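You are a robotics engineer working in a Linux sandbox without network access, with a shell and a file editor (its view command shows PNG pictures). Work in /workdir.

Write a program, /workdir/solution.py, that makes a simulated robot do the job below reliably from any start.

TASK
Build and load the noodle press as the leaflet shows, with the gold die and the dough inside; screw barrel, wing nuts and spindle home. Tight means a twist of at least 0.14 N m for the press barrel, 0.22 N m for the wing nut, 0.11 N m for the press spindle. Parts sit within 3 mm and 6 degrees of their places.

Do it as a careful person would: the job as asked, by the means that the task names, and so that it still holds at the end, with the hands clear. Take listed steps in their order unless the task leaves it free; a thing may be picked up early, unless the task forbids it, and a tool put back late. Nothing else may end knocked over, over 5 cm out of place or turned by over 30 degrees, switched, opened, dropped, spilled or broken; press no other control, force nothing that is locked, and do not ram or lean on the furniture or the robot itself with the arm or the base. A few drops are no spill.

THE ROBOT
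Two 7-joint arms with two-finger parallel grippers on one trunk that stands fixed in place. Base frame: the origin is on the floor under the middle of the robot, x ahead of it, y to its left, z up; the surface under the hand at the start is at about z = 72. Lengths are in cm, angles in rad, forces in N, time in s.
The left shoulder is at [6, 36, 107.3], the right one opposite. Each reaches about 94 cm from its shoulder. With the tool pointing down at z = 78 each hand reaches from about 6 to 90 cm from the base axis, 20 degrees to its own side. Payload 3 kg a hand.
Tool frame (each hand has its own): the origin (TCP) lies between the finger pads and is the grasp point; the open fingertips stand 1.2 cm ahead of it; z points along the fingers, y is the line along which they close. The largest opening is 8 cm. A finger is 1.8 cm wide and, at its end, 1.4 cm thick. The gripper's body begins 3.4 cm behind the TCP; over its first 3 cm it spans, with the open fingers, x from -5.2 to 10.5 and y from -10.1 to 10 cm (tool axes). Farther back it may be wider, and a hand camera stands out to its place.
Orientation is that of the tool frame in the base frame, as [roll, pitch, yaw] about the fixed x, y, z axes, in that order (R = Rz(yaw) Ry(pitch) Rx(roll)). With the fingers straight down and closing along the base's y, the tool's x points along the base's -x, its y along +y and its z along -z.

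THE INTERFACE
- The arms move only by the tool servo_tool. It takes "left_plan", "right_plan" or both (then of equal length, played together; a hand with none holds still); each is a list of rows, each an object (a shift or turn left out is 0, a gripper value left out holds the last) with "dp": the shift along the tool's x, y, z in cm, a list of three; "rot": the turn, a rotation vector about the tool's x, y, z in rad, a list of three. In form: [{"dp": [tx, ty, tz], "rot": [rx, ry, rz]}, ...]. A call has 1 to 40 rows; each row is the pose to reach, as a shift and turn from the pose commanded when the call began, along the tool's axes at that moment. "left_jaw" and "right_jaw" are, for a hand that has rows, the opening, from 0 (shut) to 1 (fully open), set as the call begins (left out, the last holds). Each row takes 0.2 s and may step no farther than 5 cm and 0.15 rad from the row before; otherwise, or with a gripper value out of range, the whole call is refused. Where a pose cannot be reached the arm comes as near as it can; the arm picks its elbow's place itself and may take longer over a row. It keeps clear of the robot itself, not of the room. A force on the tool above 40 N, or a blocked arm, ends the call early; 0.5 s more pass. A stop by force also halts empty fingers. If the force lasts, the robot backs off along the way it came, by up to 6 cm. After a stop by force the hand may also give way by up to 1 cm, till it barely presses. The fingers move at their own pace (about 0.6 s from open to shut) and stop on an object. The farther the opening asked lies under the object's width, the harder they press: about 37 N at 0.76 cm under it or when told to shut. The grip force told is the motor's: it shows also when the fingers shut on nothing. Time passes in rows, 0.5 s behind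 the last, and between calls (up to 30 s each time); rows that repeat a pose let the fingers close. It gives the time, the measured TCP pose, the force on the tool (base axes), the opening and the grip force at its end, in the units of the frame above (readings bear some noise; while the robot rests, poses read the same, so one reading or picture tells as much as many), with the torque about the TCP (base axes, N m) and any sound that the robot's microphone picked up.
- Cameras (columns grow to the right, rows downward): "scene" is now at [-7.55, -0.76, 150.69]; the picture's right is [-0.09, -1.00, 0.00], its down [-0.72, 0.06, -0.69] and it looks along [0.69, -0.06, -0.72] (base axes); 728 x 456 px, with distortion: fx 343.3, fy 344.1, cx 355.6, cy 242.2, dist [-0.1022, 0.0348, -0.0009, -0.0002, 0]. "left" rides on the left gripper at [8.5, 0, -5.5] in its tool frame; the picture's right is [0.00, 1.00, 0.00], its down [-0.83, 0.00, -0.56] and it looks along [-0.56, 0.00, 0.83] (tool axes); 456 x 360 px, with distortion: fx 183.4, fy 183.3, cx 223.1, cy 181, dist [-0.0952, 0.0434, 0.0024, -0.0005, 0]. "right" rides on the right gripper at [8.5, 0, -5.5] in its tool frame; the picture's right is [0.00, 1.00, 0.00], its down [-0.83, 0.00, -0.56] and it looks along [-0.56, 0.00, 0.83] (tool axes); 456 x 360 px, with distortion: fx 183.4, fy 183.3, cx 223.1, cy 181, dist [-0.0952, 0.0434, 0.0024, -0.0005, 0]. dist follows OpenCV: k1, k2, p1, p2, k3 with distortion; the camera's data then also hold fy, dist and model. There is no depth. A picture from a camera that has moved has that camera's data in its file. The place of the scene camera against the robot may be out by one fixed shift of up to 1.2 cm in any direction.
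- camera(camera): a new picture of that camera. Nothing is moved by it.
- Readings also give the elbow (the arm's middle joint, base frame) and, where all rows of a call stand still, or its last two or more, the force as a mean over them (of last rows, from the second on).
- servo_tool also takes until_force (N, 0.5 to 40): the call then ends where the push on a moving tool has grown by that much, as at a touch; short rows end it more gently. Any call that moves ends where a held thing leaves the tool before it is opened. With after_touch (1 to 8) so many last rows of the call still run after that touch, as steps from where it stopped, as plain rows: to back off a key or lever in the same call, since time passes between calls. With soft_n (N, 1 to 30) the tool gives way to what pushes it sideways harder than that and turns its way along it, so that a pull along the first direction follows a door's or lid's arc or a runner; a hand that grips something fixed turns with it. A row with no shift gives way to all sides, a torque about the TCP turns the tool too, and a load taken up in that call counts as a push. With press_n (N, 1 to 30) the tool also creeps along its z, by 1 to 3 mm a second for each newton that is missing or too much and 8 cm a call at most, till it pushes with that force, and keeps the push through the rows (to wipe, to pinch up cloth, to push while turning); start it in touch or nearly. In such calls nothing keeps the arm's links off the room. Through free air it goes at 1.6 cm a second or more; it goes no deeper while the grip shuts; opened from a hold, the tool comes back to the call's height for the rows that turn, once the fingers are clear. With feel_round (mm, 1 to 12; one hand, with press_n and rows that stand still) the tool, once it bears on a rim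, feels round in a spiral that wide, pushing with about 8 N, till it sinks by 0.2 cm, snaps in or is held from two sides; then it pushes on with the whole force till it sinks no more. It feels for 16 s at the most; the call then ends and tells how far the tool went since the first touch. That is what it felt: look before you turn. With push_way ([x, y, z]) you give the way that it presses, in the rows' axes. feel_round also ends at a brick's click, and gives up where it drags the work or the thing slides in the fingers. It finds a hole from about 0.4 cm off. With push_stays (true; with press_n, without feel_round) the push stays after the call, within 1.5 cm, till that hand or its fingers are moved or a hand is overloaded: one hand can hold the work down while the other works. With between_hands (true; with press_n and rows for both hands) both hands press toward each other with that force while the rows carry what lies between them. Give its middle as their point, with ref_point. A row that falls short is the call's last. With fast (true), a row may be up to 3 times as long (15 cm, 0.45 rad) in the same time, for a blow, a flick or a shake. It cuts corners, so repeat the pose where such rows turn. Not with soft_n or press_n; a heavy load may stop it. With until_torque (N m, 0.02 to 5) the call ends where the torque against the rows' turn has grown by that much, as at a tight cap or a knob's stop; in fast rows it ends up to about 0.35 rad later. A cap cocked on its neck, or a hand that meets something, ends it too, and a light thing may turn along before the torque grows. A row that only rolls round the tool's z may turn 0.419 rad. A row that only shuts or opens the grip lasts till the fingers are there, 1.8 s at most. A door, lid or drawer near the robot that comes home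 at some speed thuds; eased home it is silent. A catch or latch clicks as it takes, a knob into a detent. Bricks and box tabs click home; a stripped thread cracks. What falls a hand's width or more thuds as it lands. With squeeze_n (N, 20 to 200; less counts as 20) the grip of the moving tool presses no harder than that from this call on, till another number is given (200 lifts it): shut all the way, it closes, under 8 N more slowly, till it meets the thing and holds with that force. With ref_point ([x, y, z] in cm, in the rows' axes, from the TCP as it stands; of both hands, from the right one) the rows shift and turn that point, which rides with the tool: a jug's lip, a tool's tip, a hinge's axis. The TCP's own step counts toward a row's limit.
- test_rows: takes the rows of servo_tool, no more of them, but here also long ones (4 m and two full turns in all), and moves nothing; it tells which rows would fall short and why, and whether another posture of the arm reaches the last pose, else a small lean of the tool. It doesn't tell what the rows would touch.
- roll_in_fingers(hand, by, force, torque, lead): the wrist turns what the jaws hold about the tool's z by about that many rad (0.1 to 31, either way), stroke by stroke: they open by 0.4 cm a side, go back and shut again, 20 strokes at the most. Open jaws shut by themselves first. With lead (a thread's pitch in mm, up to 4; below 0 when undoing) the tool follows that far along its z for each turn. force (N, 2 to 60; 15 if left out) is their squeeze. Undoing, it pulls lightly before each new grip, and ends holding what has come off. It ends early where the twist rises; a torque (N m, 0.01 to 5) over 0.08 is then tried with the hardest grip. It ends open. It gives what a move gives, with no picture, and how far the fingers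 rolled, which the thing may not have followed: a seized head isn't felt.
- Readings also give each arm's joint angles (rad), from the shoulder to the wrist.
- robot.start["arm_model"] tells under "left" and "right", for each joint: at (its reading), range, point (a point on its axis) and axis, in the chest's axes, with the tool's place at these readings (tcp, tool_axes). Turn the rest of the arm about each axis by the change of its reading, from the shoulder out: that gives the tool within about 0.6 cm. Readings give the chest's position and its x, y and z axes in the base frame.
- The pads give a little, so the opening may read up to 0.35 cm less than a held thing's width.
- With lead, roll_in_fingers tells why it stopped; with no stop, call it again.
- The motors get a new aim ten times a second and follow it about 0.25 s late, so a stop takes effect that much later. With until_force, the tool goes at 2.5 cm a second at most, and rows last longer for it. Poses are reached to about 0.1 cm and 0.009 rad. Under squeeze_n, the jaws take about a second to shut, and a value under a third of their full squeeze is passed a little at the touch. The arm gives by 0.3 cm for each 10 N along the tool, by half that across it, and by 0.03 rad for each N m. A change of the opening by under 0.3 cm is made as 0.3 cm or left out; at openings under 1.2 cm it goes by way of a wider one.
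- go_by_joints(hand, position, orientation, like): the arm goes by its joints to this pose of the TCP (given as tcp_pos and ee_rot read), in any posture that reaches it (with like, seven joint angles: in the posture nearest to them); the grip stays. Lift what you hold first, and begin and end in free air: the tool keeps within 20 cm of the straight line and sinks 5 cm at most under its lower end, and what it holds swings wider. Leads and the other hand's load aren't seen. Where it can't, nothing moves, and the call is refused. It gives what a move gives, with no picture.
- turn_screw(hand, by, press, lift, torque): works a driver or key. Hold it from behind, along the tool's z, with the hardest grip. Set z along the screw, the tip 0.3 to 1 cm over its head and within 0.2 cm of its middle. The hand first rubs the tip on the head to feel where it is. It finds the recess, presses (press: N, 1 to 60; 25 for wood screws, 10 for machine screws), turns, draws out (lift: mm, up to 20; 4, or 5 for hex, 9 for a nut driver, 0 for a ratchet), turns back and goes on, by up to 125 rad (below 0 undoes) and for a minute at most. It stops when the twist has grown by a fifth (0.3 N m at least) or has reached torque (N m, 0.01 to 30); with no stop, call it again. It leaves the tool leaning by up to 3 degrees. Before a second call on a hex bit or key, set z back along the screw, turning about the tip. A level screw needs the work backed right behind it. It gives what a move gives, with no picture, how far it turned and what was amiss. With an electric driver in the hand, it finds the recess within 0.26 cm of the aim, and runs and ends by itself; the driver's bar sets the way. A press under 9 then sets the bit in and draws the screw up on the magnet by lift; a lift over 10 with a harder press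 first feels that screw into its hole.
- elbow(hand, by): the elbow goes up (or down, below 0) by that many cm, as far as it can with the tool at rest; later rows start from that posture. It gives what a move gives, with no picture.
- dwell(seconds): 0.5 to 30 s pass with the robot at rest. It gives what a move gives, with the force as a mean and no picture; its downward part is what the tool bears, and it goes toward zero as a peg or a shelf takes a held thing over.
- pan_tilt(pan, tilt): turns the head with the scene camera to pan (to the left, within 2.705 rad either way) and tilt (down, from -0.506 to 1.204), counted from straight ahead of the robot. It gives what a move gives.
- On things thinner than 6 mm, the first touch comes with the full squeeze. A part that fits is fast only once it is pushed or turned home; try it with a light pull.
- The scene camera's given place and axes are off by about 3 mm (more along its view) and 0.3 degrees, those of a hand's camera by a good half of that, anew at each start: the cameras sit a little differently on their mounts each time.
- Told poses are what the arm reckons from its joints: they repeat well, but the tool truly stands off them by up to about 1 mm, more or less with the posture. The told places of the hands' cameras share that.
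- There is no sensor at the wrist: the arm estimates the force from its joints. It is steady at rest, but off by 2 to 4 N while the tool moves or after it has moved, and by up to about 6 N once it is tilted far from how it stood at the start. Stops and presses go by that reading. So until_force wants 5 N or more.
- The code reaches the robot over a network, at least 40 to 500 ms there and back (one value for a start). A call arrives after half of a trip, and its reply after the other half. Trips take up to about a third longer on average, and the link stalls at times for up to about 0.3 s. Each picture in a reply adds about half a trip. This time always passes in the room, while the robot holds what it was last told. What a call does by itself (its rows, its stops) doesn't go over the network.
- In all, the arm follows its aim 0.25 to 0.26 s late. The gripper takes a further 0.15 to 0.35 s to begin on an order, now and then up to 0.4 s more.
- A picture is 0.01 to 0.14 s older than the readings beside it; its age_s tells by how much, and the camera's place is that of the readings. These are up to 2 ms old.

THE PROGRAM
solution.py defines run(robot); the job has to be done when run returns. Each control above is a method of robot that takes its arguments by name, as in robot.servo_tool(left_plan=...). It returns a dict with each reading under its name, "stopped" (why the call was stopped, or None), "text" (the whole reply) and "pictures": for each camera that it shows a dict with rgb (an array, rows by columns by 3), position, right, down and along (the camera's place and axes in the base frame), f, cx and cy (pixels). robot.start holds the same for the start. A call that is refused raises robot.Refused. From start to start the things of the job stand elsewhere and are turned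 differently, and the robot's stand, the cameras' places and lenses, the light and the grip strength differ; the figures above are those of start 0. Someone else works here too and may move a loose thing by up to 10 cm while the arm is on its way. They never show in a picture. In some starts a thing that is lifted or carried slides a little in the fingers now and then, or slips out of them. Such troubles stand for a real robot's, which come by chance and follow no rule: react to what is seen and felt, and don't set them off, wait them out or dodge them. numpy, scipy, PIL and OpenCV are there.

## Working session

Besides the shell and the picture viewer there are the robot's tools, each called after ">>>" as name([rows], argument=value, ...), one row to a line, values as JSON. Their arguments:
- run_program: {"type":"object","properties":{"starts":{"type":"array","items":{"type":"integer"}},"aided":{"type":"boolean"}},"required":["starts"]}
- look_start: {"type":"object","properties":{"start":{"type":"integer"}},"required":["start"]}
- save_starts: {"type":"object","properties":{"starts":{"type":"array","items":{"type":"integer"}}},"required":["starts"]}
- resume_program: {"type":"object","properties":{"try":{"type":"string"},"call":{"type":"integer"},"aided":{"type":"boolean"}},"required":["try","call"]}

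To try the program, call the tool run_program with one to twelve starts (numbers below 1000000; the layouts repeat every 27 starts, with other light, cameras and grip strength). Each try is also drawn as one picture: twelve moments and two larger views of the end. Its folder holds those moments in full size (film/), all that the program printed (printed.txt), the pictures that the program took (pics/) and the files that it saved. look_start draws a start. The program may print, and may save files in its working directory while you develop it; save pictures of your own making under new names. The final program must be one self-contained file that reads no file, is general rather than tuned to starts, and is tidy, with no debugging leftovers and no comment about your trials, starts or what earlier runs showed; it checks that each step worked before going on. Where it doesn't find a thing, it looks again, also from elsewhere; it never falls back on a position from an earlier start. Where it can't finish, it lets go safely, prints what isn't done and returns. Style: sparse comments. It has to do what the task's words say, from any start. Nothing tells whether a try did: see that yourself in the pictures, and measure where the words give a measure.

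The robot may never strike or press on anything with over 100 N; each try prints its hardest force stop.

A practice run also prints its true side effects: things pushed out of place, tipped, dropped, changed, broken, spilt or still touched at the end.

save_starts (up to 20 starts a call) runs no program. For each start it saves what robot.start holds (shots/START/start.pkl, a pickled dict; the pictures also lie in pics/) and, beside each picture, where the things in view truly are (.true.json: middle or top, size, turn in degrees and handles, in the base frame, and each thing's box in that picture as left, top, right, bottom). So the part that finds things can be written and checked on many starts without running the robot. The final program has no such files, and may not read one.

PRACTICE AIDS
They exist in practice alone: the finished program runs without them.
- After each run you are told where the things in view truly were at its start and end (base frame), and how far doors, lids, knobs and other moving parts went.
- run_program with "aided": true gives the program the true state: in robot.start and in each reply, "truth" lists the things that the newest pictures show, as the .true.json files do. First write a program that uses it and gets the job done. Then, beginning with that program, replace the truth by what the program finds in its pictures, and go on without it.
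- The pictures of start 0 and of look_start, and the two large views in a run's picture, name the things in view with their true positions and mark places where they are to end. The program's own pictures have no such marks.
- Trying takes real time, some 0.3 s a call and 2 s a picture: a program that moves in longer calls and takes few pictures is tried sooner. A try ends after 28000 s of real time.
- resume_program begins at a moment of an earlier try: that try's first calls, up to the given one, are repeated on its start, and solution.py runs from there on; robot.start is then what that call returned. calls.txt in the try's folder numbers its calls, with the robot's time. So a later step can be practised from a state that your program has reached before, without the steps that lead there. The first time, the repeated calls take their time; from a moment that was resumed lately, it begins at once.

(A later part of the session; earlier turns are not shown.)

```bash
cd /workdir && cat src/75_handling.py
```

```text
# ---------------------------------------------------------------- taking and putting down

LIGHT_GRIP, FIRM_GRIP, FULL_GRIP = 20, 28, 200
AWKWARD = 16
# Heights above the seat: where the part first meets it, under which the part counts as in, and how deep it is led.
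# feel: how wide to feel round where it catches, in mm
Descent = namedtuple('Descent', 'rim entered deepest feel')


def adapted(move, before, part):
    """The move for the part as it really lies, or None if it has to be planned again."""
    axis = 2 if part.kind in ROUND else slice(0, 3)
    choices = before @ spin(np.array([0, np.pi]))
    before = min(choices, key=lambda T: np.abs(T[:3, axis] - part.T[:3, axis]).max())
    if move.grasp.cost > 9 or np.abs(before[:3, axis] - part.T[:3, axis]).max() > 0.06 or norm(before[:3, 3] - part.p) > 0.5:
        return None
    change = rotvec(part.T @ inv(before)) * Z if part.kind not in ROUND else swing(before[:3, 2], part.T[:3, 2]) * Z
    return move._replace(grasp=move.grasp._replace(T=pose(part.p, turn(change)) @ pose(-before[:3, 3]) @ move.grasp.T))


def take(cell, part, plan, depth=0):
    """Plans a move, checks it from near by and lifts the part. Returns the move, or None if nothing was lifted."""
    move = plan(cell.obstacles(part))
    if clear_way(cell, part, plan, move, depth):
        return None
    for attempt in range(4):
        before, seen_from = part.T, move.grasp
        if not cell.inspect(part, seen_from):
            return None
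        move = adapted(move, before, part) or plan(cell.obstacles(part))
        if move is None:
            return None
        if attempt or move.grasp.hand == seen_from.hand:
            note('move', part.kind, move.cost, part, move.grasp.hand, move.grasp.hold, move.place is not None and move.place[:3, 3])
            grip(cell, part, move.grasp)
            return move


def pinch_dough(hand, standing_up):
    """Closes till the fingers just bear on the dough; an opening far under its width would dent it."""
    for attempt, width in enumerate([2.82, 2.81, 2.8, 2.78, *np.arange(2.75, 2.2, -0.06)]):
        hand.line(hand.T @ spin(0.2 * (standing_up and attempt in (1, 3))), jaw=3.5 + 0.04 * (attempt % 3), squeeze_n=LIGHT_GRIP)
        hand.set_jaw(width)
        forces = [hand.reading('grasp_force')]
        for _ in range(2):
            hand.wait()
            forces.append(hand.reading('grasp_force'))
        note('pinch', 'dough', width, None, hand.opening, *forces)
        if np.mean(forces[1:]) > 0.55 and min(forces[1:]) > 0.25 and hand.opening < 2.87:
            return
    raise Trouble('the fingers did not feel the dough')


def grip(cell, part, grasp):
    hand = cell.hands[grasp.hand]
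    part.tried_grasps.append(grasp.T)
    hand.go(shifted(grasp.T, 5 * Z), grasp.opening)
    for force in (6, 8, 10):
        touched = hand.touch_down(grasp.T, force, 0.45)
        if hand.p[2] < grasp.T[2, 3] + 0.4:
            break
    else:
        raise Trouble(f'the fingers did not get down beside the {part.kind}')
    if touched and tip_room(grasp.T, grasp.opening, grasp.hold.width, cell.obstacles()) < 0.3:
        hand.rise(0.1)
    if part.kind == 'dough':
        pinch_dough(hand, standing(part))
    else:
        hand.set_jaw(0, squeeze_n=LIGHT_GRIP if part.kind == 'cup' else FULL_GRIP)
    note('grip', part.kind, hand.opening, None, hand.reading('grasp_force'), hand.p - grasp.T[:3, 3])
    if abs(hand.opening - grasp.hold.width) > 0.6:
        hand.set_jaw(max(grasp.opening, hand.opening + 0.5))
        raise Trouble(f'the fingers did not close on the {part.kind} as planned')
    in_hand = inv(hand.T) @ grasp.T @ grasp.in_hand
    in_hand[1, 3] = grasp.in_hand[1, 3]
    if part.p[2] > 80 and 'force' in (hand.line(shifted(hand.T, 0.6 * Z), 0.15, until_force=14) or ''):
        hand.set_jaw(grasp.opening)
        raise Trouble(f'the {part.kind} does not come off')
    hand.load, hand.grasp = Thing(part.kind, in_hand), grasp
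    cell.loose.remove(part)
    hand.line(shifted(hand.T, (4.5 if part.kind == 'dough' else 3) * Z), 1.5)
    hand.check_hold()
    if part.kind == 'dough' and not still_holds(cell, hand):
        raise Trouble('the dough slipped out of the fingers')


def still_holds(cell, hand):
    return hand.feels_load() and (hand.load.kind != 'dough' or cell.follow_load(hand, hand.look()))


def release(hand, opening):
    """Lets go, withdraws upward and returns the part as it was left."""
    part = hand.held
    hand.set_jaw(opening)
    hand.load = None
    hand.rise(5)
    return part


def put_down(cell, hand, place):
    kind, resting = hand.load.kind, place @ hand.grasp.in_hand
    if kind == 'spindle' and resting[2, 2] > 0.9:
        return stand_in_block(cell, hand, resting)
    place = shifted(place, max(0, resting[2, 3] - (place @ hand.load.T)[2, 3]) * Z * (kind == 'dough'))
    hand.go(shifted(place, 2 * Z))
    for force in (5.5, 7.5):
        hand.touch_down(shifted(place, (0 if kind == 'dough' else -0.3) * Z), force, 0.3)
        if hand.p[2] < place[2, 3] + 0.3:
            break
    part = laid_flat(release(hand, hand.grasp.opening), cell.obstacles())
    part.T[2, 3] -= footing(part, cell.obstacles()) * (kind in BARS)
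    cell.loose.append(part)
    return part


def upright_at(T, p):
    return pose(p, turn(swing(T[:3, 2], Z)) @ T[:3, :3])


def stand_in_block(cell, hand, resting):
    block = cell.known('block')
    for _ in range(3):
        hand.go(shifted(upright_at(resting, block.p + 3.3 * Z) @ inv(hand.load.T), 4.6 * Z))
        view = hand.look()
        cell.follow_load(hand, view)
        result = fit(block, [view], [*cell.obstacles(block), hand.held], [0.2, 0.2, 0.06, 0, 0, 0.01])
        note('block', 'block', result.share, result.thing, result.sight)
        block.T[:2, 3] = result.thing.p[:2]
        seat = upright_at(resting, block.p + 3.3 * Z)
        if lower(hand, seat, Descent(2.6, 1.6, 0.0, 7)):
            release(hand, hand.grasp.opening)
            cell.loose.append(Thing('spindle', seat))
            return cell.loose[-1]
    raise Trouble('the spindle did not go into its block')


def lower(hand, seat, descent):
    """Lowers the held part into its seat, feeling round where it catches. True if it went in."""
    goal = seat @ inv(hand.load.T)
    hand.settle(shifted(goal, (descent.rim + 0.4) * Z))
    for attempt in range(4):
        hand.touch_down(shifted(goal, descent.deepest * Z), 6 + attempt, 0.2 if hand.p[2] - goal[2, 3] < 4 else 0.4)
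        hand.check_hold()
        note('lower', hand.load.kind, hand.p[2] - goal[2, 3], hand.held, hand.reading('contact_force'))
        if hand.p[2] - goal[2, 3] < descent.entered:
            return True
        if descent.feel:
            found = hand.feel_round(descent.feel)
            hand.check_hold()
            note('felt', hand.load.kind, hand.p[2] - goal[2, 3], hand.held, hand.p - goal[:3, 3], hand.reading('contact_force'))
            if not found and attempt:
                break
            if found and hand.p[2] - goal[2, 3] < descent.entered + 0.25:
                return True
            goal[:2, 3] = hand.p[:2] if found else goal[:2, 3]
    return False


def bring(cell, kind, stud):
    """Gets a part into a hand, held so that it can be seated."""
    part, moves = None, 0
    for _ in range(9):
        targets = seats(kind, cell.stand, stud)
        if part not in cell.loose:
            part = nearest_loose(cell, kind, targets[0, :3, 3])
        hands = seating_hands(kind, targets, cell.obstacles(part))
        move = take(cell, part, lambda world: plan_step(part, world, hands, targets, leeway=10 * moves))
        if move and move.place is None:
            return cell.hands[move.grasp.hand]
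        if move:
            part, moves = put_down(cell, cell.hands[move.grasp.hand], move.place), moves + 1
    raise Trouble(f'the {kind} could not be taken the right way')


def nearest_loose(cell, kind, point):
    if not any(t.kind == kind for t in cell.loose):
        cell.mirages = []
        cell.survey()
    if not any(t.kind == kind for t in cell.loose):
        raise Trouble(f'the {kind} was not found')
    return min((t for t in cell.loose if t.kind == kind), key=lambda t: norm(t.p - point))


def ease(part, world):
    """The cost of the best grasp there is."""
    return min([g.cost for g in any_grasps(part, world)[:1]] + [99])


def move_aside(cell, part, keep_free=(), depth=0):
    """Puts the part down where it is easy to take once the press is built."""
    future = [*finished_press(cell.stand), *keep_free]
    hands = seating_hands(part.kind, seats(part.kind, cell.stand, np.sign((inv(cell.stand.T) @ part.T)[0, 3]) * POST
                                           * (part.kind == 'nut')), cell.fixed + [cell.stand])
    for _ in range(5):
        move = take(cell, part, lambda world: plan_step(part, world, hands, None, future), depth)
        if move:
            put_down(cell, cell.hands[move.grasp.hand], move.place)
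        if move or part not in cell.loose:
            return
    raise Trouble(f'the {part.kind} could not be moved aside')


def lies_on(upper, part):
    hull = carry(part.T, part.shape.hull)
    above = np.c_[hull[hull[:, 2] > part.p[2]] + 0.7 * Z, np.zeros((hull[:, 2] > part.p[2]).sum())]
    return upper.p[2] > part.p[2] and clearance(above[None], [upper])[0] < 0


def clear_way(cell, part, plan, move, depth):
    """Moves what hinders the plan for the part: another part, or the stand while it is bare. True if it did so."""
    others = [t for t in cell.loose if t is not part and t.kind != 'ribbon die'] if depth < 2 else []
    keep_free = [Thing('elbow room', pose(part.p))]
    for other in others:
        if lies_on(other, part):
            move_aside(cell, other, keep_free, depth + 1)
            return True
    if move and move.grasp.cost < AWKWARD + 6 * (part.kind == 'nut'):
        return False
    if not cell.built and depth < 2 and ease(part, [*cell.fixed, cell.stand]) >= AWKWARD and make_room(cell, part, depth):
        return True
    near = [t for t in others if not move or norm(t.p - part.p) < t.shape.radius + part.shape.radius + 8]
    plans = [(plan(cell.obstacles(part, other)), other) for other in near]
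    freed, other = min((p for p in plans if p[0]), key=lambda p: p[0].cost + 5 * (p[1].kind in BARS), default=(None, None))
    if freed and (not move or freed.grasp.cost < move.grasp.cost - 8):
        if freed.place is not None:
            resting = freed.place @ freed.grasp.in_hand
            keep_free += [Thing(part.kind, resting), Thing('elbow room', pose(resting[:3, 3]))]
        move_aside(cell, other, keep_free, depth + 1)
        return True
    if move:
        return False
    part.confirmed = not part.confirmed
    if part.confirmed:
        cell.confirm(part)
    elif not (part.kind in BARS and drag_nearer(cell, part)):
        raise Trouble(f'there is no way to take the {part.kind}')
    return True


def drag_nearer(cell, bar):
    plan = plan_drag(bar, cell.obstacles(bar))
    if plan is None:
        return False
    hand, path = cell.hands[plan[0]], plan[1]
    hand.go(shifted(path[0], 4 * Z), 0)
    thing, score = cell.locate(bar, [hand.look()], 2.5)
    note('drag', bar.kind, score, thing)
    if score >= LEAST_SCORE[bar.kind]:
        holes = [min(carry(t.T, np.array([[-POST, 0, 0.55], [POST, 0, 0.55]])), key=lambda p: norm(p - path[0, :3, 3])) for t in (bar, thing)]
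        path = shifted(path, holes[1] - holes[0])
        hand.settle(shifted(path[0], 2 * Z), 0.1)
        hand.touch_down(shifted(path[0], -0.7 * Z), 6, 0.2)
        note('hook', bar.kind, hand.p[2] - path[0, 2, 3], None, hand.reading('contact_force'))
        for step in np.diff(path[:, :3, 3], axis=0):
            hand.line(shifted(hand.T, step), 0.5, press_n=7, push_way=list(map(float, -hand.T[2, :3])))
            note('hooked', bar.kind, hand.p[2] - path[0, 2, 3], None, hand.p, hand.reading('contact_force'))
        hand.rise(5)
    cell.loose.remove(bar)
    if not cell.search_near(bar.kind, hand.p, 15):
        cell.survey()
    return True


def make_room(cell, part=None, depth=0):
    """Slides the stand to a better place, or first moves a part that is in its way. True if it did either."""
    world = cell.obstacles()
    move = plan_shift(cell.stand, cell.home, world, part)
    beside = [t for t in cell.loose if t is not part and t.kind != 'ribbon die'
              and clearance(np.r_[t.p, t.shape.radius][None], [cell.stand]) < 3]
    for other in beside if depth < 2 and (move is None or move.cost > AWKWARD) else ():
        freed = plan_shift(cell.stand, cell.home, [t for t in world if t is not other], part)
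        if freed and freed.cost < (move.cost - 6 if move else np.inf):
            move_aside(cell, other, [Thing('stand', freed.place @ freed.grasp.in_hand)], depth + 1)
            return True
    if move:
        shift_stand(cell, move)
    return move is not None


def shift_stand(cell, move):
    hand = cell.hands[move.grasp.hand]
    hand.go(shifted(move.grasp.T, 6 * Z), move.grasp.opening)
    cell.follow_stand([hand.look()])
    start = cell.stand.T @ inv(move.grasp.in_hand)
    hand.settle(shifted(start, 5 * Z), 0.1)
    for force in (8, 10):
        hand.touch_down(start, force, 0.45)
        if hand.p[2] < start[2, 3] + 0.5:
            break
    else:
        raise Trouble('the fingers did not get down beside the post')
    hand.set_jaw(0, squeeze_n=FULL_GRIP)
    hand.line(shifted(start, 1.2 * Z), 0.4)
    hand.line(shifted(move.place, 1.2 * Z), 0.5)
    hand.line(shifted(hand.T, (start[2, 3] - hand.p[2]) * Z), 0.3)
    note('shift', 'stand', hand.opening, None, hand.reading('contact_force'), hand.p - move.place[:3, 3], move.place[:3, 3] - start[:3, 3])
    cell.stand.T = move.place @ move.grasp.in_hand
    hand.set_jaw(move.grasp.opening + 1)
    hand.rise(6)
    cell.follow_stand(cell.look_at(cell.stand.p + 6 * Z, 2, [hand.name]), slack=1.5)


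def prepare(cell):
    """Fetches the parts that the built press would shut in, and brings the stand into reach of the hands."""
    if not cell.stand:
        cell.survey()
    for _ in range(12):
        bare = [*cell.fixed, cell.stand]
        shut_in = next((t for t in cell.loose if t.kind != 'ribbon die'
                        and clearance(np.r_[t.p, t.shape.radius + 10][None], [cell.stand]) < 3
                        and ease(t, bare + finished_press(cell.stand) * (t.kind not in ('cup', 'bridge')))
                        > max(AWKWARD - 4, ease(t, cell.fixed) + 6)), None)
        if shut_in:
            move_aside(cell, shut_in)
        elif stand_strain(cell.stand) < 3 and displacement(cell.stand.T, cell.home) < 1.07 or not make_room(cell):
            return
```

```bash
cd /workdir && cat src/80_steps.py
```

```text
# ---------------------------------------------------------------- the steps of the leaflet

DESCENTS = {
    'cup': Descent(0.4, 0.6, -0.3, 0), 'bridge': Descent(11.7, 0.6, -0.3, 3), 'die': Descent(0.6, 0.35, 0.1, 3),
    'barrel': Descent(1.1, 0.9, 0.2, 0), 'dough': Descent(4.8, 4.2, 3.8, 0), 'piston': Descent(1.6, 0.9, 0.25, 0),
    'yoke': Descent(2.7, 0.5, -0.3, 3), 'nut': Descent(1.5, 1.1, 0.4, 5), 'spindle': Descent(2.0, 1.4, 0.45, 4)}
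# turn, travel: how far the part turns and sinks at the least; rise: the TCP above it; opening, jaw: to wind back and to drive it
Thread = namedtuple('Thread', 'tight turn travel rise opening jaw pace options')
THREADS = {
    'barrel': Thread(0.14, 18, 0.2, 2.75, 5.0, 0, 0.3, dict(squeeze_n=FIRM_GRIP, until_torque=0.55)),
    'nut': Thread(0.22, 44, 0.7, 0.42, 4.7, 1.9, 0.4, dict(squeeze_n=FIRM_GRIP, until_torque=0.8)),
    'spindle': Thread(0.11, 28, 0.6, 2.7, 5.2, 0, 0.25, dict(squeeze_n=LIGHT_GRIP, until_torque=0.5, press_n=3))}
TWIST_MARGIN = 0.25
# the half-open fingers drive a nut's wings like a fork: the wings' lag behind them as a stroke begins and ends
FORK_LAG = (0.25, 0.66)


def sweep(hand, p, opening, world):
    """The widest range of yaws in which the hand can turn about the vertical through p, from its anticlockwise end."""
    side = SIDES[hand.name]
    yaws = np.sort(np.arctan2(p[1] + 36 * side, p[0] - 6) - side * np.linspace(*ROLL_RANGE, 108))[::-1]
    cost = strain(hand.name, tool(p, yaws), opening, world)
    runs = [list(run) for free, run in itertools.groupby(range(len(yaws)), lambda i: cost[i] < cost.min() + 14) if free]
    if not runs:
        raise Trouble('the hand cannot turn over the press')
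    longest = max(runs, key=len)
    return yaws[longest[0]], yaws[longest[-1]]


def choose_seat(cell, hand, stud):
    kind = hand.load.kind
    targets = seats(kind, cell.stand, stud)
    T = targets @ inv(hand.load.T)
    cost = seat_strain(hand.name, hand.load.T, hand.grasp.hold.width, targets, cell.obstacles())
    roll = posture(hand.name, T)[1]
    if kind in ('nut', 'spindle'):
        cost += 3 * SIDES[hand.name] * roll
    else:
        cost += 0.5 * np.abs(roll - hand.roll)
    if not np.isfinite(cost.min()):
        raise Trouble(f'the {kind} cannot be brought to its place')
    return cost.argmin()


def seat(cell, hand, stud):
    """Carries the held part over its place, measures both there and lowers it. Returns the pose of the seat."""
    kind, choice = hand.load.kind, choose_seat(cell, hand, stud)
    descent = DESCENTS[kind]

    def goal():
        return seats(kind, cell.stand, stud)[choice] @ inv(hand.load.T)

    for attempt in range(4):
        expected = goal()
        hand.go(shifted(expected, (descent.rim + 2) * Z))
        view = hand.look()
        if not cell.follow_load(hand, view):
            raise Trouble(f'the {kind} is not in the fingers as it was taken')
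        if not cell.follow_stand([view], [hand.held]):
            raise Lost('the stand is not where it was')
        if (attempt or norm((goal() - expected)[:3, 3]) < 0.35) and lower(hand, goal() @ hand.load.T, descent):
            return goal() @ hand.load.T
    raise Trouble(f'the {kind} did not go into its place')


def twirl(hand, angle, pace, jaw=None, at=None, **options):
    """Turns the hand clockwise about its own axis, once the fingers have moved and it stands at the point."""
    waits = 2 * (jaw is not None or at is not None)
    angles = np.r_[np.zeros(waits), np.linspace(0, angle, int(np.ceil(abs(angle) / pace)) + 1)[1:]]
    shift = np.zeros(3) if at is None else carry(inv(hand.T), at[None])[0]
    return hand.send([shift] * len(angles), np.outer(angles, Z), jaw, **options) if len(angles) else None


def wind_back(hand, point, yaw, opening):
    twirl(hand, hand.yaw - yaw, 0.4, opening, point)
    hand.settle(tool(point, yaw), 0.13)


def resists(hand, twist):
    """Grips and turns on in small steps; true once the part stands against this twist."""
    hand.set_jaw(0)
    before = -np.inf
    for _ in range(7):
        twirl(hand, 0.03, 0.1)
        note('more', 'screw', hand.twist, None, hand.opening, hand.reading('grasp_force'), twist)
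        if hand.twist > twist or min(hand.twist, before) > twist - 0.09:
            return True
        before = hand.twist
    return False


def start_thread(cell, hand, nut):
    """Turns the nut by the tips of its wings with a light push, so that the thread takes."""
    last = sweep(hand, nut.p + 0.3 * Z, THREADS['nut'].opening, cell.obstacles(nut))[1]
    twirl(hand, max(hand.yaw - last - 0.3, 0), 0.4, press_n=4, squeeze_n=LIGHT_GRIP)
    nut.T = pose(nut.p) @ spin(hand.yaw + np.pi / 2)


def screw(cell, hand, part):
    """Turns the part stroke by stroke; true once it is tight."""
    thread, forked = THREADS[part.kind], part.kind == 'nut'
    first, last = sweep(hand, part.p + thread.rise * Z, thread.opening, cell.obstacles(part))
    note('sweep', part.kind, first, None, last)
    turned, idle = 0.0, [0.0]
    while turned < 1.7 * thread.turn:
        centre = part.p + (thread.rise + thread.travel * max(0, 1 - turned / thread.turn)) * Z
        start = first - (first - heading(part.T) + FORK_LAG[0]) % np.pi * forked
        wind_back(hand, centre, start, thread.opening)
        tight = thread.tight + TWIST_MARGIN + np.median(idle)
        if turned > thread.turn and resists(hand, tight):
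            return True
        stopped = twirl(hand, hand.yaw - last - 0.22, thread.pace, thread.jaw, **thread.options)
        note('stroke', part.kind, turned, None, hand.twist, hand.opening, hand.reading('grasp_force'), (stopped or '')[15:60], hand.p - part.p, hand.reading('contact_force'))
        turned += max(start - hand.yaw - np.ptp(FORK_LAG) * forked, 1)
        part.T = pose(part.p) @ spin(hand.yaw + FORK_LAG[1])
        if not stopped:
            idle.append(hand.twist)
        elif 'torque' in stopped and resists(hand, tight):
            return True
    return False


STEPS = [('cup', 0), ('bridge', 0), ('die', 0), ('barrel', 0), ('dough', 0), ('piston', 0), ('yoke', 0),
         ('nut', -POST), ('nut', POST), ('spindle', 0)]


def is_near(part, place, height):
    off = part.p - place
    return norm(off[:2]) < (0.2 if part.kind == 'cup' else 0.35) and abs(off[2]) < height and part.up[2] > 0.99


def sits_right(cell, part, views):
    cell.follow_stand(views)
    if part.kind == 'dough':
        return cell.dough_is_in(views)
    turns = np.outer([-0.35, 0.35], np.eye(6)[5]) * (part.kind in THREADS)
    thing = best_fit(part, turns, views, cell.obstacles(part), [0.3, 0.3, 0.2, 0.03, 0.03, 0.2]).thing
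    note('seated', part.kind, rating(thing, views, []), thing, thing.p - part.p)
    return rating(thing, views, []) > (0.68 if part.kind == 'die' else 0.35) and is_near(thing, part.p, 0.3)


def reach_for(cell, part, stud):
    """Brings a hand down around a part that is on its thread."""
    world, thread = cell.obstacles(part), THREADS[part.kind]
    hand = cell.hands[seating_hands(part.kind, seats(part.kind, cell.stand, stud), world)[0]]
    centre = part.p + (thread.rise + thread.travel) * Z
    goal = tool(centre, np.mean(sweep(hand, centre, thread.opening, world)))
    hand.go(shifted(goal, 5 * Z), thread.opening + 0.6)
    if hand.touch_down(goal, 9, 0.4):
        raise Trouble(f'the fingers did not get down beside the {part.kind}')
    return hand


def install(cell, kind, stud):
    place = seats(kind, cell.stand, stud)[0]
    part = next((t for t in cell.built + cell.loose if t.kind == kind and is_near(t, place[:3, 3], 0.55)), None)
    if part is None:
        hand = bring(cell, kind, stud)
        part, hand.load = Thing(kind, seat(cell, hand, stud)), None
        cell.built.append(part)
        if kind == 'nut':
            start_thread(cell, hand, part)
    else:
        if part in cell.loose:
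            cell.loose.remove(part)
            cell.built.append(part)
        part.T = place @ spin((heading(part.T) - heading(place)) * (kind == 'nut'))
        if kind not in THREADS:
            return
        hand = reach_for(cell, part, stud)
    tight = kind not in THREADS or screw(cell, hand, part)
    hand.set_jaw(THREADS[kind].opening if kind in THREADS else min(hand.grasp.hold.width + 1.0, hand.grasp.hold.opening))
    hand.rise(6)
    if not (sits_right(cell, part, [hand.look()]) or sits_right(cell, part, cell.look_at(part.p + Z, 2, [hand.name]))):
        cell.built.remove(part)
        cell.look_for(hand, Thing(kind, shifted(part.T, (5 if kind == 'dough' else 1.5) * Z)))
        raise Trouble(f'the {kind} is not in its place')
    if not tight:
        raise Trouble(f'the {kind} is not tight')


def set_aside(cell, hand):
    grasp = hand.grasp
    taken = Thing(hand.load.kind, grasp.T @ grasp.in_hand)
    move = plan_move(taken, cell.obstacles(), [grasp], standing(taken))
    put_down(cell, hand, move.place if move else grasp.T)


def recover(cell, thoroughly):
    """Leaves the hands empty and in free air, and finds out where things are now."""
    for hand in cell.hands.values():
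        if hand.load and still_holds(cell, hand):
            set_aside(cell, hand)
        elif hand.load:
            part, hand.load = hand.held, None
            hand.set_jaw(hand.grasp.opening)
            hand.rise(np.clip(part.p[2] + 9 - hand.p[2], 3, 9) if part.p[2] < 85 else 2)
            cell.look_for(hand, part)
        elif not hand.parked:
            if hand.reading('grasp_force') > 1:
                hand.set_jaw(hand.opening + 1)
            hand.rise(np.clip(98 - hand.p[2], 0, 5))
    if thoroughly:
        cell.survey()


def persist(cell, name, action, attempts):
    """Tries a step until it works; false if it will not."""
    lost = False
    for attempt in range(attempts):
        try:
            if attempt:
                recover(cell, lost or attempt % 4 == 3)
            action()
            return True
        except (Trouble, cell.robot.Refused) as trouble:
            print(f'{name}: {trouble}')
            lost = isinstance(trouble, Lost)
    return False


def withdraw(cell):
    for hand in cell.hands.values():
        try:
            if hand.load:
                hand.touch_down(shifted(hand.T, (TABLE + 1.5 - hand.p[2]) * Z), 8, 0.5)
                release(hand, hand.grasp.opening)
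            if not hand.parked:
                hand.park()
        except (Trouble, cell.robot.Refused) as trouble:
            print(f'the {hand.name} hand could not withdraw: {trouble}')


def run(robot):
    cell = Cell(robot)
    to_do = list(STEPS)
    if persist(cell, 'preparation', lambda: prepare(cell), 8) or cell.stand:
        while to_do and persist(cell, to_do[0][0], lambda: install(cell, *to_do[0]), 13):
            to_do.pop(0)
    withdraw(cell)
    print('Not done: ' + ', '.join(kind for kind, _ in to_do) if to_do else 'The press is built and loaded.')
```

```bash
cd /workdir && cat src/50_view.py src/55_find.py
```

```text
# ---------------------------------------------------------------- pictures

# log(R/G), log(G/B) and log brightness, and their spreads, once the board has been scaled to BOARD_RGB
BOARD_RGB = np.array([140, 160, 80])
TINTS = {
    'green': (-0.13, 0.62, 4.8, 0.03, 0.05, 0.35), 'wood': (0.21, 0.67, 4.85, 0.035, 0.055, 0.35),
    'pale': (0.08, 0.43, 5.15, 0.04, 0.06, 0.22), 'steel': (0.04, 0.47, 4.7, 0.09, 0.15, 0.5),
    'black': (0.05, 0.3, 3.5, 0.1, 0.18, 0.35), 'red': (1.0, 0.45, 4.4, 0.33, 0.13, 0.4),
    'gold': (0.3, 1.2, 4.5, 0.11, 0.27, 0.45), 'blue': (-0.32, -0.06, 4.05, 0.17, 0.13, 0.35),
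    'yellow': (0.16, 0.79, 5.0, 0.04, 0.06, 0.22), 'orange': (0.6, 1.25, 4.3, 0.09, 0.3, 0.3),
    'teal': (-0.58, 0.42, 4.6, 0.16, 0.06, 0.25)}
METAL = ('steel', 'pale', 'black')
LOOKS = {'board': ('green',), 'stand': ('pale',), 'bridge': ('red',), 'yoke': ('teal',), 'cup': ('blue',),
         'piston': ('orange',), 'die': ('gold',), 'spindle': ('black',), 'ribbon die': ('pale',), 'barrel': METAL,
         'dough': ('yellow',), 'nut': METAL, 'leaflet': METAL}
TONES = np.array([[0.33, 1, 0], [0.33, -1, 0.8], [0.33, 0, -0.8]], np.float32)
FAINT_EDGE = 3.5
PALM_SLOPE = 0.68
TABLE_TOP = np.clip(130 * level(np.arange(0, 2 * np.pi, 0.01)), [-90, -18.9, -0.6], [90, 80, -0.6])
# share: the part of the outline that the pictures bear out; sight: how much outline they show
Fit = namedtuple('Fit', 'thing share sight')


def lookup(image, uv):
    flat = uv.astype(np.float32).reshape(len(uv), -1, 2)
    return cv2.remap(image, flat, None, cv2.INTER_LINEAR).reshape(*uv.shape[:-1], -1)


class Lens:
    """What has been learnt about a hand's camera: how it sits off its told place, and its colour gains."""

    def __init__(self):
        self.offset, self.gain, self.calibrated = np.zeros(3), np.ones(3), False


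class View:
    def __init__(self, picture, tool_pose, opening, lens):
        self.picture, self.tool, self.lens = picture, tool_pose, lens
        self.axes = np.array([picture['right'], picture['down'], picture['along']], float)
        self.size = np.array([picture['rgb'].shape[1], int(picture['cy'] + PALM_SLOPE * picture['fy'])])
        self.fingers = [Thing('finger', tool_pose @ spin(a) @ pose([0, opening / 2, 0])) for a in (0, np.pi)]

    @property
    def eye(self):
        return self.picture['position'] + self.tool[:3, :3] @ self.lens.offset

    def smoothed(self, sigma):
        return cv2.GaussianBlur((self.picture['rgb'] * self.lens.gain).astype(np.float32), (0, 0), sigma)

    @cached_property
    def slopes(self):
        tones = self.smoothed(0.7) @ TONES
        return [cv2.Sobel(tones, cv2.CV_32F, dx, 1 - dx, scale=1 / 8) for dx in (1, 0)]

    @cached_property
    def grain(self):
        """The edges' direction as a doubled angle, weighted by how plain they are."""
        gx, gy = self.slopes
        xx, yy, xy = dot(gx, gx), dot(gy, gy), dot(gx, gy)
        return cv2.GaussianBlur(np.dstack([xx - yy, 2 * xy]) / (xx + yy + FAINT_EDGE ** 2)[..., None], (0, 0), 0.8)

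    def clutter(self, mask):
        """How much fine detail there is around each pixel; soft shadows have none."""
        fine, coarse = (np.log(self.smoothed(sigma).sum(-1) + 36) for sigma in (0.8, 1.8))
        detail = np.abs(fine - coarse) * cv2.erode(mask, np.ones((5, 5), np.uint8))
        return np.clip(50 * cv2.GaussianBlur(detail, (0, 0), 3) - 0.3, 0, 1)

    @cached_property
    def tints(self):
        r, g, b = np.moveaxis(np.log(self.smoothed(0.7) + 12), -1, 0)
        features = np.dstack([r - g, g - b, (r + g + b) / 3])
        odds = {name: (1 + dot(*[(features - np.float32(t[:3])) / np.float32(t[3:])] * 2) / 8) ** -5.5 / np.float32(np.prod(t[3:]))
                for name, t in TINTS.items()}
        total = sum(odds.values()) + 1e-3
        return {name: (odd / total).astype(np.float16) for name, odd in odds.items()}

    def likeness(self, kind):
        return sum(self.tints[name].astype(np.float32) for name in LOOKS[kind])

    def project(self, points):
        local = (points - self.eye) @ self.axes.T
        depth = np.maximum(local[..., 2], 0.5)
        x, y = np.clip(local[..., 0] / depth, -3, 3), np.clip(local[..., 1] / depth, -3, 3)
        r2 = np.minimum(x * x + y * y, 4)
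        k1, k2, p1, p2, k3 = self.picture['dist']
        radial = 1 + r2 * (k1 + r2 * (k2 + r2 * k3))
        u = (x * radial + 2 * p1 * x * y + p2 * (r2 + 2 * x * x)) * self.picture['f'] + self.picture['cx']
        v = (y * radial + 2 * p2 * x * y + p1 * (r2 + 2 * y * y)) * self.picture['fy'] + self.picture['cy']
        return np.stack([u, v], -1)

    def sees(self, points, things):
        uv = self.project(points)
        seen = ((uv > 4) & (uv < self.size - 5)).all(1) & ((points - self.eye) @ self.axes[2] > 2)
        rays = unit(points - self.eye)
        for thing in things:
            near = np.flatnonzero(seen & (norm(across(thing.p - self.eye, rays)) < thing.shape.radius + 0.2))
            if len(near) and thing.kind != 'board':
                local = carry(inv(thing.T), np.vstack([self.eye, points[near]]))
                for solid in thing.shape.solids:
                    seen[near] &= ~solid.hides(local[1:], local[0], 0.1)
        return seen

    def outline(self, thing):
        """Indexes of the thing's edge points that would show as edges."""
        shape, eye = thing.shape, carry(inv(thing.T), self.eye[None])[0]
        rays = eye - shape.points
        front1, front2 = dot(shape.faces1, rays) > 0, dot(shape.faces2, rays) > 0
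        index = np.flatnonzero((front1 != front2) | shape.sharp & front1)
        for solid in shape.solids:
            index = index[~solid.hides(shape.points[index], eye, -0.03)]
        return index

    def edges(self, thing, index):
        """The pixels of edge points, the edges' normals there and how much each counts."""
        shape, R = thing.shape, thing.T[:3, :3]
        points = carry(thing.T, shape.points[index])
        uv = self.project(points)
        along = (self.project(points + 0.02 * shape.tangents[index] @ R.T) - uv) / 0.02
        weights = np.minimum(norm(along) * shape.lengths[index] / 4, 1.5)
        if thing.kind == 'nut':  # its steep faces mirror the floor and hardly stand out from it
            faces = np.array([shape.faces1[index], shape.faces2[index]]) @ R.T
            weights *= 0.5 + np.max(faces[..., 2] * (dot(faces, self.eye - points) > 0), 0).clip(0, 0.5)
        return points, uv, unit(along[:, ::-1] * [-1, 1]), weights

    def crossings(self, uv, normals, reach):
        """Offsets and strengths of the picture's edges along each normal."""
        steps = np.arange(-reach, reach + 1.0)
        gx, gy = (lookup(slope, uv[:, None] + steps[:, None] * normals[:, None]) for slope in self.slopes)
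        nx, ny = normals.T[..., None, None]
        rise, skew = norm(gx * nx + gy * ny), norm(gy * nx - gx * ny)
        before, here, after = rise[:, :-2], rise[:, 1:-1], rise[:, 2:]
        peak = (here > before) & (here >= after)
        offsets = steps[1:-1] + 0.5 * (before - after) / np.minimum(before - 2 * here + after, -1e-6) * peak
        return offsets, peak * here ** 2 / (here ** 2 + 4 * skew[:, 1:-1] ** 2 + FAINT_EDGE ** 2)

    def paint(self, image, thing, solid, value):
        corners = carry(thing.T, solid.corners)
        corners = np.vstack([corners, (corners + np.roll(corners, 1, 0)) / 2])
        corners = corners[(corners - self.eye) @ self.axes[2] > 1]
        if len(corners) > 2:
            cv2.fillConvexPoly(image, cv2.convexHull(self.project(corners).round().astype(np.int32)), value)
        return image

    def uncovered(self, things):
        """A mask of the pixels that the known things and the gripper leave unexplained. Floors explain only their edges."""
        mask = np.ones(self.picture['rgb'].shape[:2], np.uint8)
        mask[self.size[1]:] = 0
        for thing in [*things, *self.fingers]:
            shape = thing.shape
            for solid in shape.solids[thing.kind in FLOORS:]:
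                self.paint(mask, thing, solid, 0)
            if thing.kind in FLOORS:
                ends = shape.points + np.multiply.outer([-0.5, 0.5], shape.tangents * shape.lengths[:, None])
                lines = self.project(carry(thing.T, ends[:, self.outline(thing)].swapaxes(0, 1)))
                cv2.polylines(mask, list(lines.round().astype(np.int32)), False, 0, 2)
        return cv2.erode(mask, np.ones((3, 3), np.uint8)).astype(np.float32)


def moved(T, step):
    return pose(T[:3, 3] + step[..., :3], turn(step[..., 3:]) @ T[:3, :3])


def fit(thing, views, world, slack, spreads=(0.3, 0.15, 0.06, 0.0), basis=np.eye(3), bare=False):
    """Draws the thing's edges onto those of the pictures. slack: how far it may be off, along and about the basis."""
    frame = np.kron(np.eye(2), basis) * slack
    start, total, share, sight = thing.T, np.zeros(6), 0.0, 0.0
    for spread in spreads:
        thing = Thing(thing.kind, moved(start, frame @ total))
        nudged = moved(start, (total + 1e-3 * np.eye(6)) @ frame.T)
        sets = []
        for view in views:
            index = view.outline(thing)
            index = index[view.sees(carry(thing.T, thing.shape.points[index]), [] if bare else [*world, *view.fingers])]
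            if len(index) > 3:
                points, uv, normals, weights = view.edges(thing, index)
                rates = dot(view.project(carry(nudged, thing.shape.points[index])) - uv, normals).T / 1e-3
                sigma = 0.8 + spread * view.picture['f'] / norm(points - view.eye).mean()
                sets.append((rates, weights, sigma, *view.crossings(uv, normals, int(2.5 * sigma) + 2)))
        step = np.zeros(6)
        for _ in range(5):
            normal, pull, borne, sight = np.eye(6), -total, 0.0, 0.0
            for rates, weights, sigma, offsets, strengths in sets:
                odds = strengths * np.exp(-0.5 * ((offsets - (rates @ step)[:, None]) / sigma) ** 2)
                trust = weights / (odds.sum(1) + 0.25) / (2 * sigma ** 2)
                normal += rates.T @ (rates * (trust * odds.sum(1))[:, None])
                pull = pull + rates.T @ (trust * dot(odds, offsets))
                borne, sight = borne + weights @ odds.max(1), sight + weights.sum()
            step, share = np.linalg.solve(normal, pull), borne / max(sight, 1e-6)
        total = total + step
    return Fit(Thing(thing.kind, moved(start, frame @ total)), share, sight)


# ---------------------------------------------------------------- finding things

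GRID = np.stack(np.meshgrid(np.arange(55, 110, 0.5), np.arange(-64, 38, 0.5), [0], indexing='ij'), -1)[:, :, 0]
# the ways a thing can rest: the vertical in its own axes, the height of its middle and the odds against that way
RESTS = {
    'board': [(Z, 0.6, 0)], 'stand': [(Z, 0, 0)], 'ribbon die': [(Z, 0.5, 0)], 'die': [(Z, 0.5, 0)],
    'bridge': [(Z, 0.8, 0), (-Z, 0.8, 0.2)], 'yoke': [(Z, 0.6, 0), (Y, 1.5, 0.2)],
    'cup': [(Z, 1.8, 0), (-Z, 1.8, 0.15), ((0, 1, 0.07), 2.65, 0.15)],
    'barrel': [(Z, 2.9, 0), (-Z, 2.9, 0.15), ((0, 1, -0.13), 2.4, 0.15)],
    'dough': [(Z, 1.6, 0), (Y, 1.43, 0.15)],
    'piston': [(Z, 1.5, 0), (-Z, 1.5, 0.15), ((0, 1, -0.35), 1.35, 0.15)],
    'nut': [((0.34, 0.94, 0), 0.82, 0), ((-0.34, 0.94, 0), 0.82, 0), ((0, 0.84, -0.545), 0.7, 0.03),
            (Z, 1.05, 0.03), (-Z, 1.05, 0.15)],
    'spindle': [(Y, 1.93, 0), (-Z, 3.15, 0.15)],
}


def calibrate(views):
    """Sets a camera's colour gains by the green board, and its place by the finger pads."""
    lens = views[0].lens
    r, g, b = pixels = np.vstack([v.picture['rgb'].reshape(-1, 3)[::5] for v in views]).T.astype(float)
    green = (g > r) & (g < 1.3 * r) & (g > 1.4 * b)
    if green.sum() < 500:
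        raise Trouble('the green board is not in sight')
    lens.gain = BOARD_RGB / np.median(pixels[:, green], 1)
    pads = [fit(Thing('pads', v.tool), [v], [], [0.3] * 3 + [0] * 3, bare=True).thing for v in views]
    lens.offset = lens.offset - np.median([(inv(v.tool) @ p.T)[:3, 3] for v, p in zip(views, pads)], 0)
    lens.calibrated = True


def clue_maps(kind, views, known):
    """For each view: the edges, the kind's colour and what is in sight. The floor beyond the table has no colour."""
    maps = []
    for view in views:
        colour, mask = view.likeness(kind), view.uncovered(known)
        if kind == 'nut':
            colour = (colour + view.clutter(mask)) / 2
        for thing in known:
            if thing.kind == 'board':
                table = view.project(carry(thing.T, TABLE_TOP)).astype(np.int32)
                colour *= cv2.fillPoly(np.zeros_like(mask), [table], 1)
                cv2.polylines(mask, [table], True, 0, 6)
            if thing.kind == 'stand' and {'pale', 'yellow'} & set(LOOKS[kind]):  # on the pale plate only edges tell
                plate = view.paint(np.zeros_like(mask), thing, thing.shape.solids[0], 1)
                colour += plate * (view.clutter(mask) - colour)
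        maps.append(np.dstack([view.grain, colour - 0.35, np.ones_like(colour)]) * mask[..., None])
    return maps


def match(thing, shifts, views, maps):
    """For each shift of the thing, how well its edges and colour agree with the pictures."""
    shape, score, sight = thing.shape, np.zeros(len(shifts)), np.zeros(len(shifts))
    core = carry(thing.T, shape.core)
    for view, clues in zip(views, maps):
        if view.sees(core, []).any():
            index = view.outline(thing)
            index = index[::1 + len(index) // (50 if len(shifts) > 1 else 500)]
            points, _, normals, weights = view.edges(thing, index)
            nx, ny = normals.T
            seen = lookup(clues, view.project(np.vstack([points, core]) + shifts[:, None]))
            rim, inside = seen[:, :len(points)], seen[:, len(points):]
            weights = weights / weights.sum()
            score += dot(rim[..., :2], np.c_[nx * nx - ny * ny, 2 * nx * ny]) @ weights
            score += 0.6 * inside[..., 2].mean(1)
            sight += rim[..., 3] @ weights
    return score / (sight.clip(0.6) + min(0.7, 0.2 * len(views)))


def top_view(views, maps, height):
    """How much each place of the grid looks like the kind, seen on a plane at this height above the table."""
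    seen = sum(lookup(clues, v.project(GRID + (TABLE + height) * Z)) for v, clues in zip(views, maps))
    return (seen[..., 2] + 0.35 * seen[..., 3]) / (seen[..., 3] + 0.2 * min(len(views), 5))


def find_leaflet(views, known):
    """Finds the leaflet by the line along which its foot stands on the table."""
    heat, best, best_score = top_view(views, clue_maps('leaflet', views, known), 0), [], 120
    around = np.moveaxis(np.mgrid[-46:47, -46:47, :1], 0, -1)[:, :, 0] / 2
    for yaw in np.radians(np.arange(-130, -49, 2)):
        along, back, _ = np.moveaxis(around @ turn(yaw * Z), -1, 0)
        scores = cv2.filter2D(heat, -1, (abs(along) < 21) * np.sign(back) * (abs(back) < 2.5), borderType=cv2.BORDER_CONSTANT)
        if scores.max() > best_score:
            foot = GRID[np.unravel_index(scores.argmax(), scores.shape)] + TABLE * Z
            best, best_score = [Thing('leaflet', pose(foot, turn(yaw * Z)))], scores.max()
    return best


def spots(kind, views, maps, near, within):
    """Places on the table where the pictures suggest this kind of thing."""
    heat = top_view(views, maps, 0.8 + RESTS[kind][0][1]) ** 2 * (GRID[..., 0] < 97)
    heat = cv2.GaussianBlur(heat, (0, 0), 0.6 * SHAPES[kind].radius, borderType=cv2.BORDER_CONSTANT)
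    if near is not None:
        heat *= norm((GRID - near)[..., :2]) < within
    found, peak = [], heat.max()
    while len(found) < (6 if LOOKS[kind] is METAL else 3) and heat.max() > max(0.2 * peak, 0.003):
        found.append(GRID[np.unravel_index(heat.argmax(), heat.shape)])
        heat[norm(GRID - found[-1]) < max(3, 0.4 * SHAPES[kind].radius)] = 0
    return found


def nearest_rest(thing):
    rests = [(unit(np.array(up, float)), height, against) for up, height, against in RESTS[thing.kind]]
    if thing.kind in ROUND:
        rests = [(np.r_[norm(up[:2]) * unit(thing.up[:2]), up[2]], height, against) for up, height, against in rests]
    return max(rests, key=lambda rest: rest[0] @ thing.up)


def footing(thing, world):
    """How far the thing floats above the floor."""
    points = carry(thing.T, thing.shape.points)
    return (points[:, 2] - floor_height(points, world)).min()


def lean_axis(point, radius, world):
    """The axis about which a thing at this point could lean on an edge or a rail; zero on even ground."""
    around = np.vstack([ring(share * radius, 16) for share in (0.3, 0.6, 0.9)])
    height = sum(clearance(np.c_[point[:2] + around, np.tile([TABLE + z, 0.1], (48, 1))][:, None], world) < 0 for z in (0.3, 1.2))
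    return np.cross(unit(np.r_[(height - height.mean()) @ around, 0]), Z)


def laid_flat(thing, world):
    up, height, _ = nearest_rest(thing)
    z = thing.p[2] if thing.kind in BARS else floor_height(thing.p[None], world)[0] + height
    return Thing(thing.kind, pose([*thing.p[:2], z], turn(swing(thing.T[:3, :3] @ up, Z)) @ thing.T[:3, :3]))


def polish(starts, views, known, maps):
    """The best fit of a loose thing from these starts, lying flat or leaning, and its score."""
    kind, radius, tried = starts[0].kind, starts[0].shape.radius, []
    tilt = min(0.15, 0.7 / radius)

    def attempt(start, flat):
        slack = [0.4, 0.4, 0.4 * (kind in BARS), 0, 0, 0.15] if flat else [0.4, 0.4, 0.2, 0.1, 0.1, 0.15]
        thing = fit(laid_flat(start, known) if flat else start, views, known, slack).thing
        gap, against = footing(thing, known), nearest_rest(thing)[2]
        if not flat:
            uneven = kind in BARS or lean_axis(thing.p, radius, known).any()
            against = 0.02 + 0.6 * against if uneven else against + (0.15 if kind == 'spindle' else 0.08)
        against += 0.25 * max(-0.15 - gap, (gap - 0.2) * (kind not in BARS), 0)
        tried.append((match(thing, np.zeros((1, 3)), views, maps)[0] - against, thing))

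    def best():
        return max(tried, key=lambda t: t[0])[::-1]

    for start in starts:
        attempt(start, nearest_rest(start)[0] @ start.up > 0.99)
    for start in {id(t): t for t in (best()[0], *starts[:3])}.values() if kind not in FIXED else ():
        attempt(start, False)
        axis = lean_axis(start.p, radius, known)
        for angle in (0.15, 0.3, 0.5) if axis.any() and kind not in BARS else ():
            leaning = Thing(kind, moved(laid_flat(start, known).T, np.r_[0, 0, 0, axis * angle]))
            attempt(Thing(kind, shifted(leaning.T, -footing(leaning, known) * Z)), False)
    for i, step in enumerate(np.random.default_rng(0).normal(size=(8 * (kind not in FIXED), 6))):
        attempt(Thing(kind, moved(best()[0].T, step * [0.3, 0.3, 0.1, tilt, tilt, tilt])), i % 2 == 0)
    return best()


def find(kind, views, known, near=None, within=3.0):
    """The likeliest thing of this kind that the known things do not account for, and its score."""
    maps, radius, trials = clue_maps(kind, views, known), SHAPES[kind].radius, []
    steps = np.linspace(-1, 1, 9) * (0.9 + 0.25 * radius)
    around = np.array(list(itertools.product(steps, steps, (0, 0.7, 1.3) if kind in BARS else (0,))))
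    blurs = [0.35 * (steps[1] - steps[0]) * v.picture['f'] / (v.eye[2] - TABLE) for v in views]
    soft = [cv2.GaussianBlur(m, (0, 0), b) * np.float32([np.hypot(1, b / 2)] * 2 + [1, 1]) for m, b in zip(maps, blurs)]
    for place, spot in enumerate(spots(kind, views, maps, near, within)):
        floor = floor_height(spot + around, known if radius < 6 else [t for t in known if t.kind == 'board'])
        shifts, axis = around + np.outer(floor - floor.min(), Z), lean_axis(spot, radius, known) * (radius < 6)
        for (up, height, against), lean in itertools.product(RESTS[kind], (0, 0.45) if axis.any() else (0,)):
            on_end = abs(up[2]) == 1
            count = 1 if on_end and kind in (*ROUND, 'ribbon die') else 48 if radius > 6 else 20
            start = pose(R=turn(swing(unit(np.array(up, float)), Z)))
            for yaw in -np.arange(max(count // 2, 1) if on_end else count) * 2 * np.pi / count:
                thing = Thing(kind, pose(spot + (floor.min() + height) * Z, turn(axis * lean)) @ spin(yaw) @ start)
                scores = match(thing, shifts, views, soft) - against / (1 + lean)
                trials.append((-scores.max(), (place, up[2], lean), Thing(kind, shifted(thing.T, shifts[scores.argmax()]))))
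    trials.sort(key=lambda t: t[0])
    best_of_its_sort = {sort: thing for _, sort, thing in trials[::-1]}
    starts = [thing for _, _, thing in trials[:5]]
    starts += [thing for _, sort, thing in trials[5:] if best_of_its_sort[sort] is thing][:6]
    if radius > 6:
        starts = [fit(t, views, known, [2, 2, 0.3, 0.03, 0.03, 0.2], (0.08 * radius, 0.04 * radius)).thing for t in starts[:3]]
    return polish(starts, views, known, maps) if starts else (None, 0)


def furnishings(board):
    """The board with what is fixed on it."""
    if board.T[1, 0] > 0:
        board = Thing('board', board.T @ spin(np.pi))
    return [board, Thing('rails', board.T @ pose([-21.5, 5, 0])), Thing('block', board.T @ pose([26, 9.5, 0]))]
```

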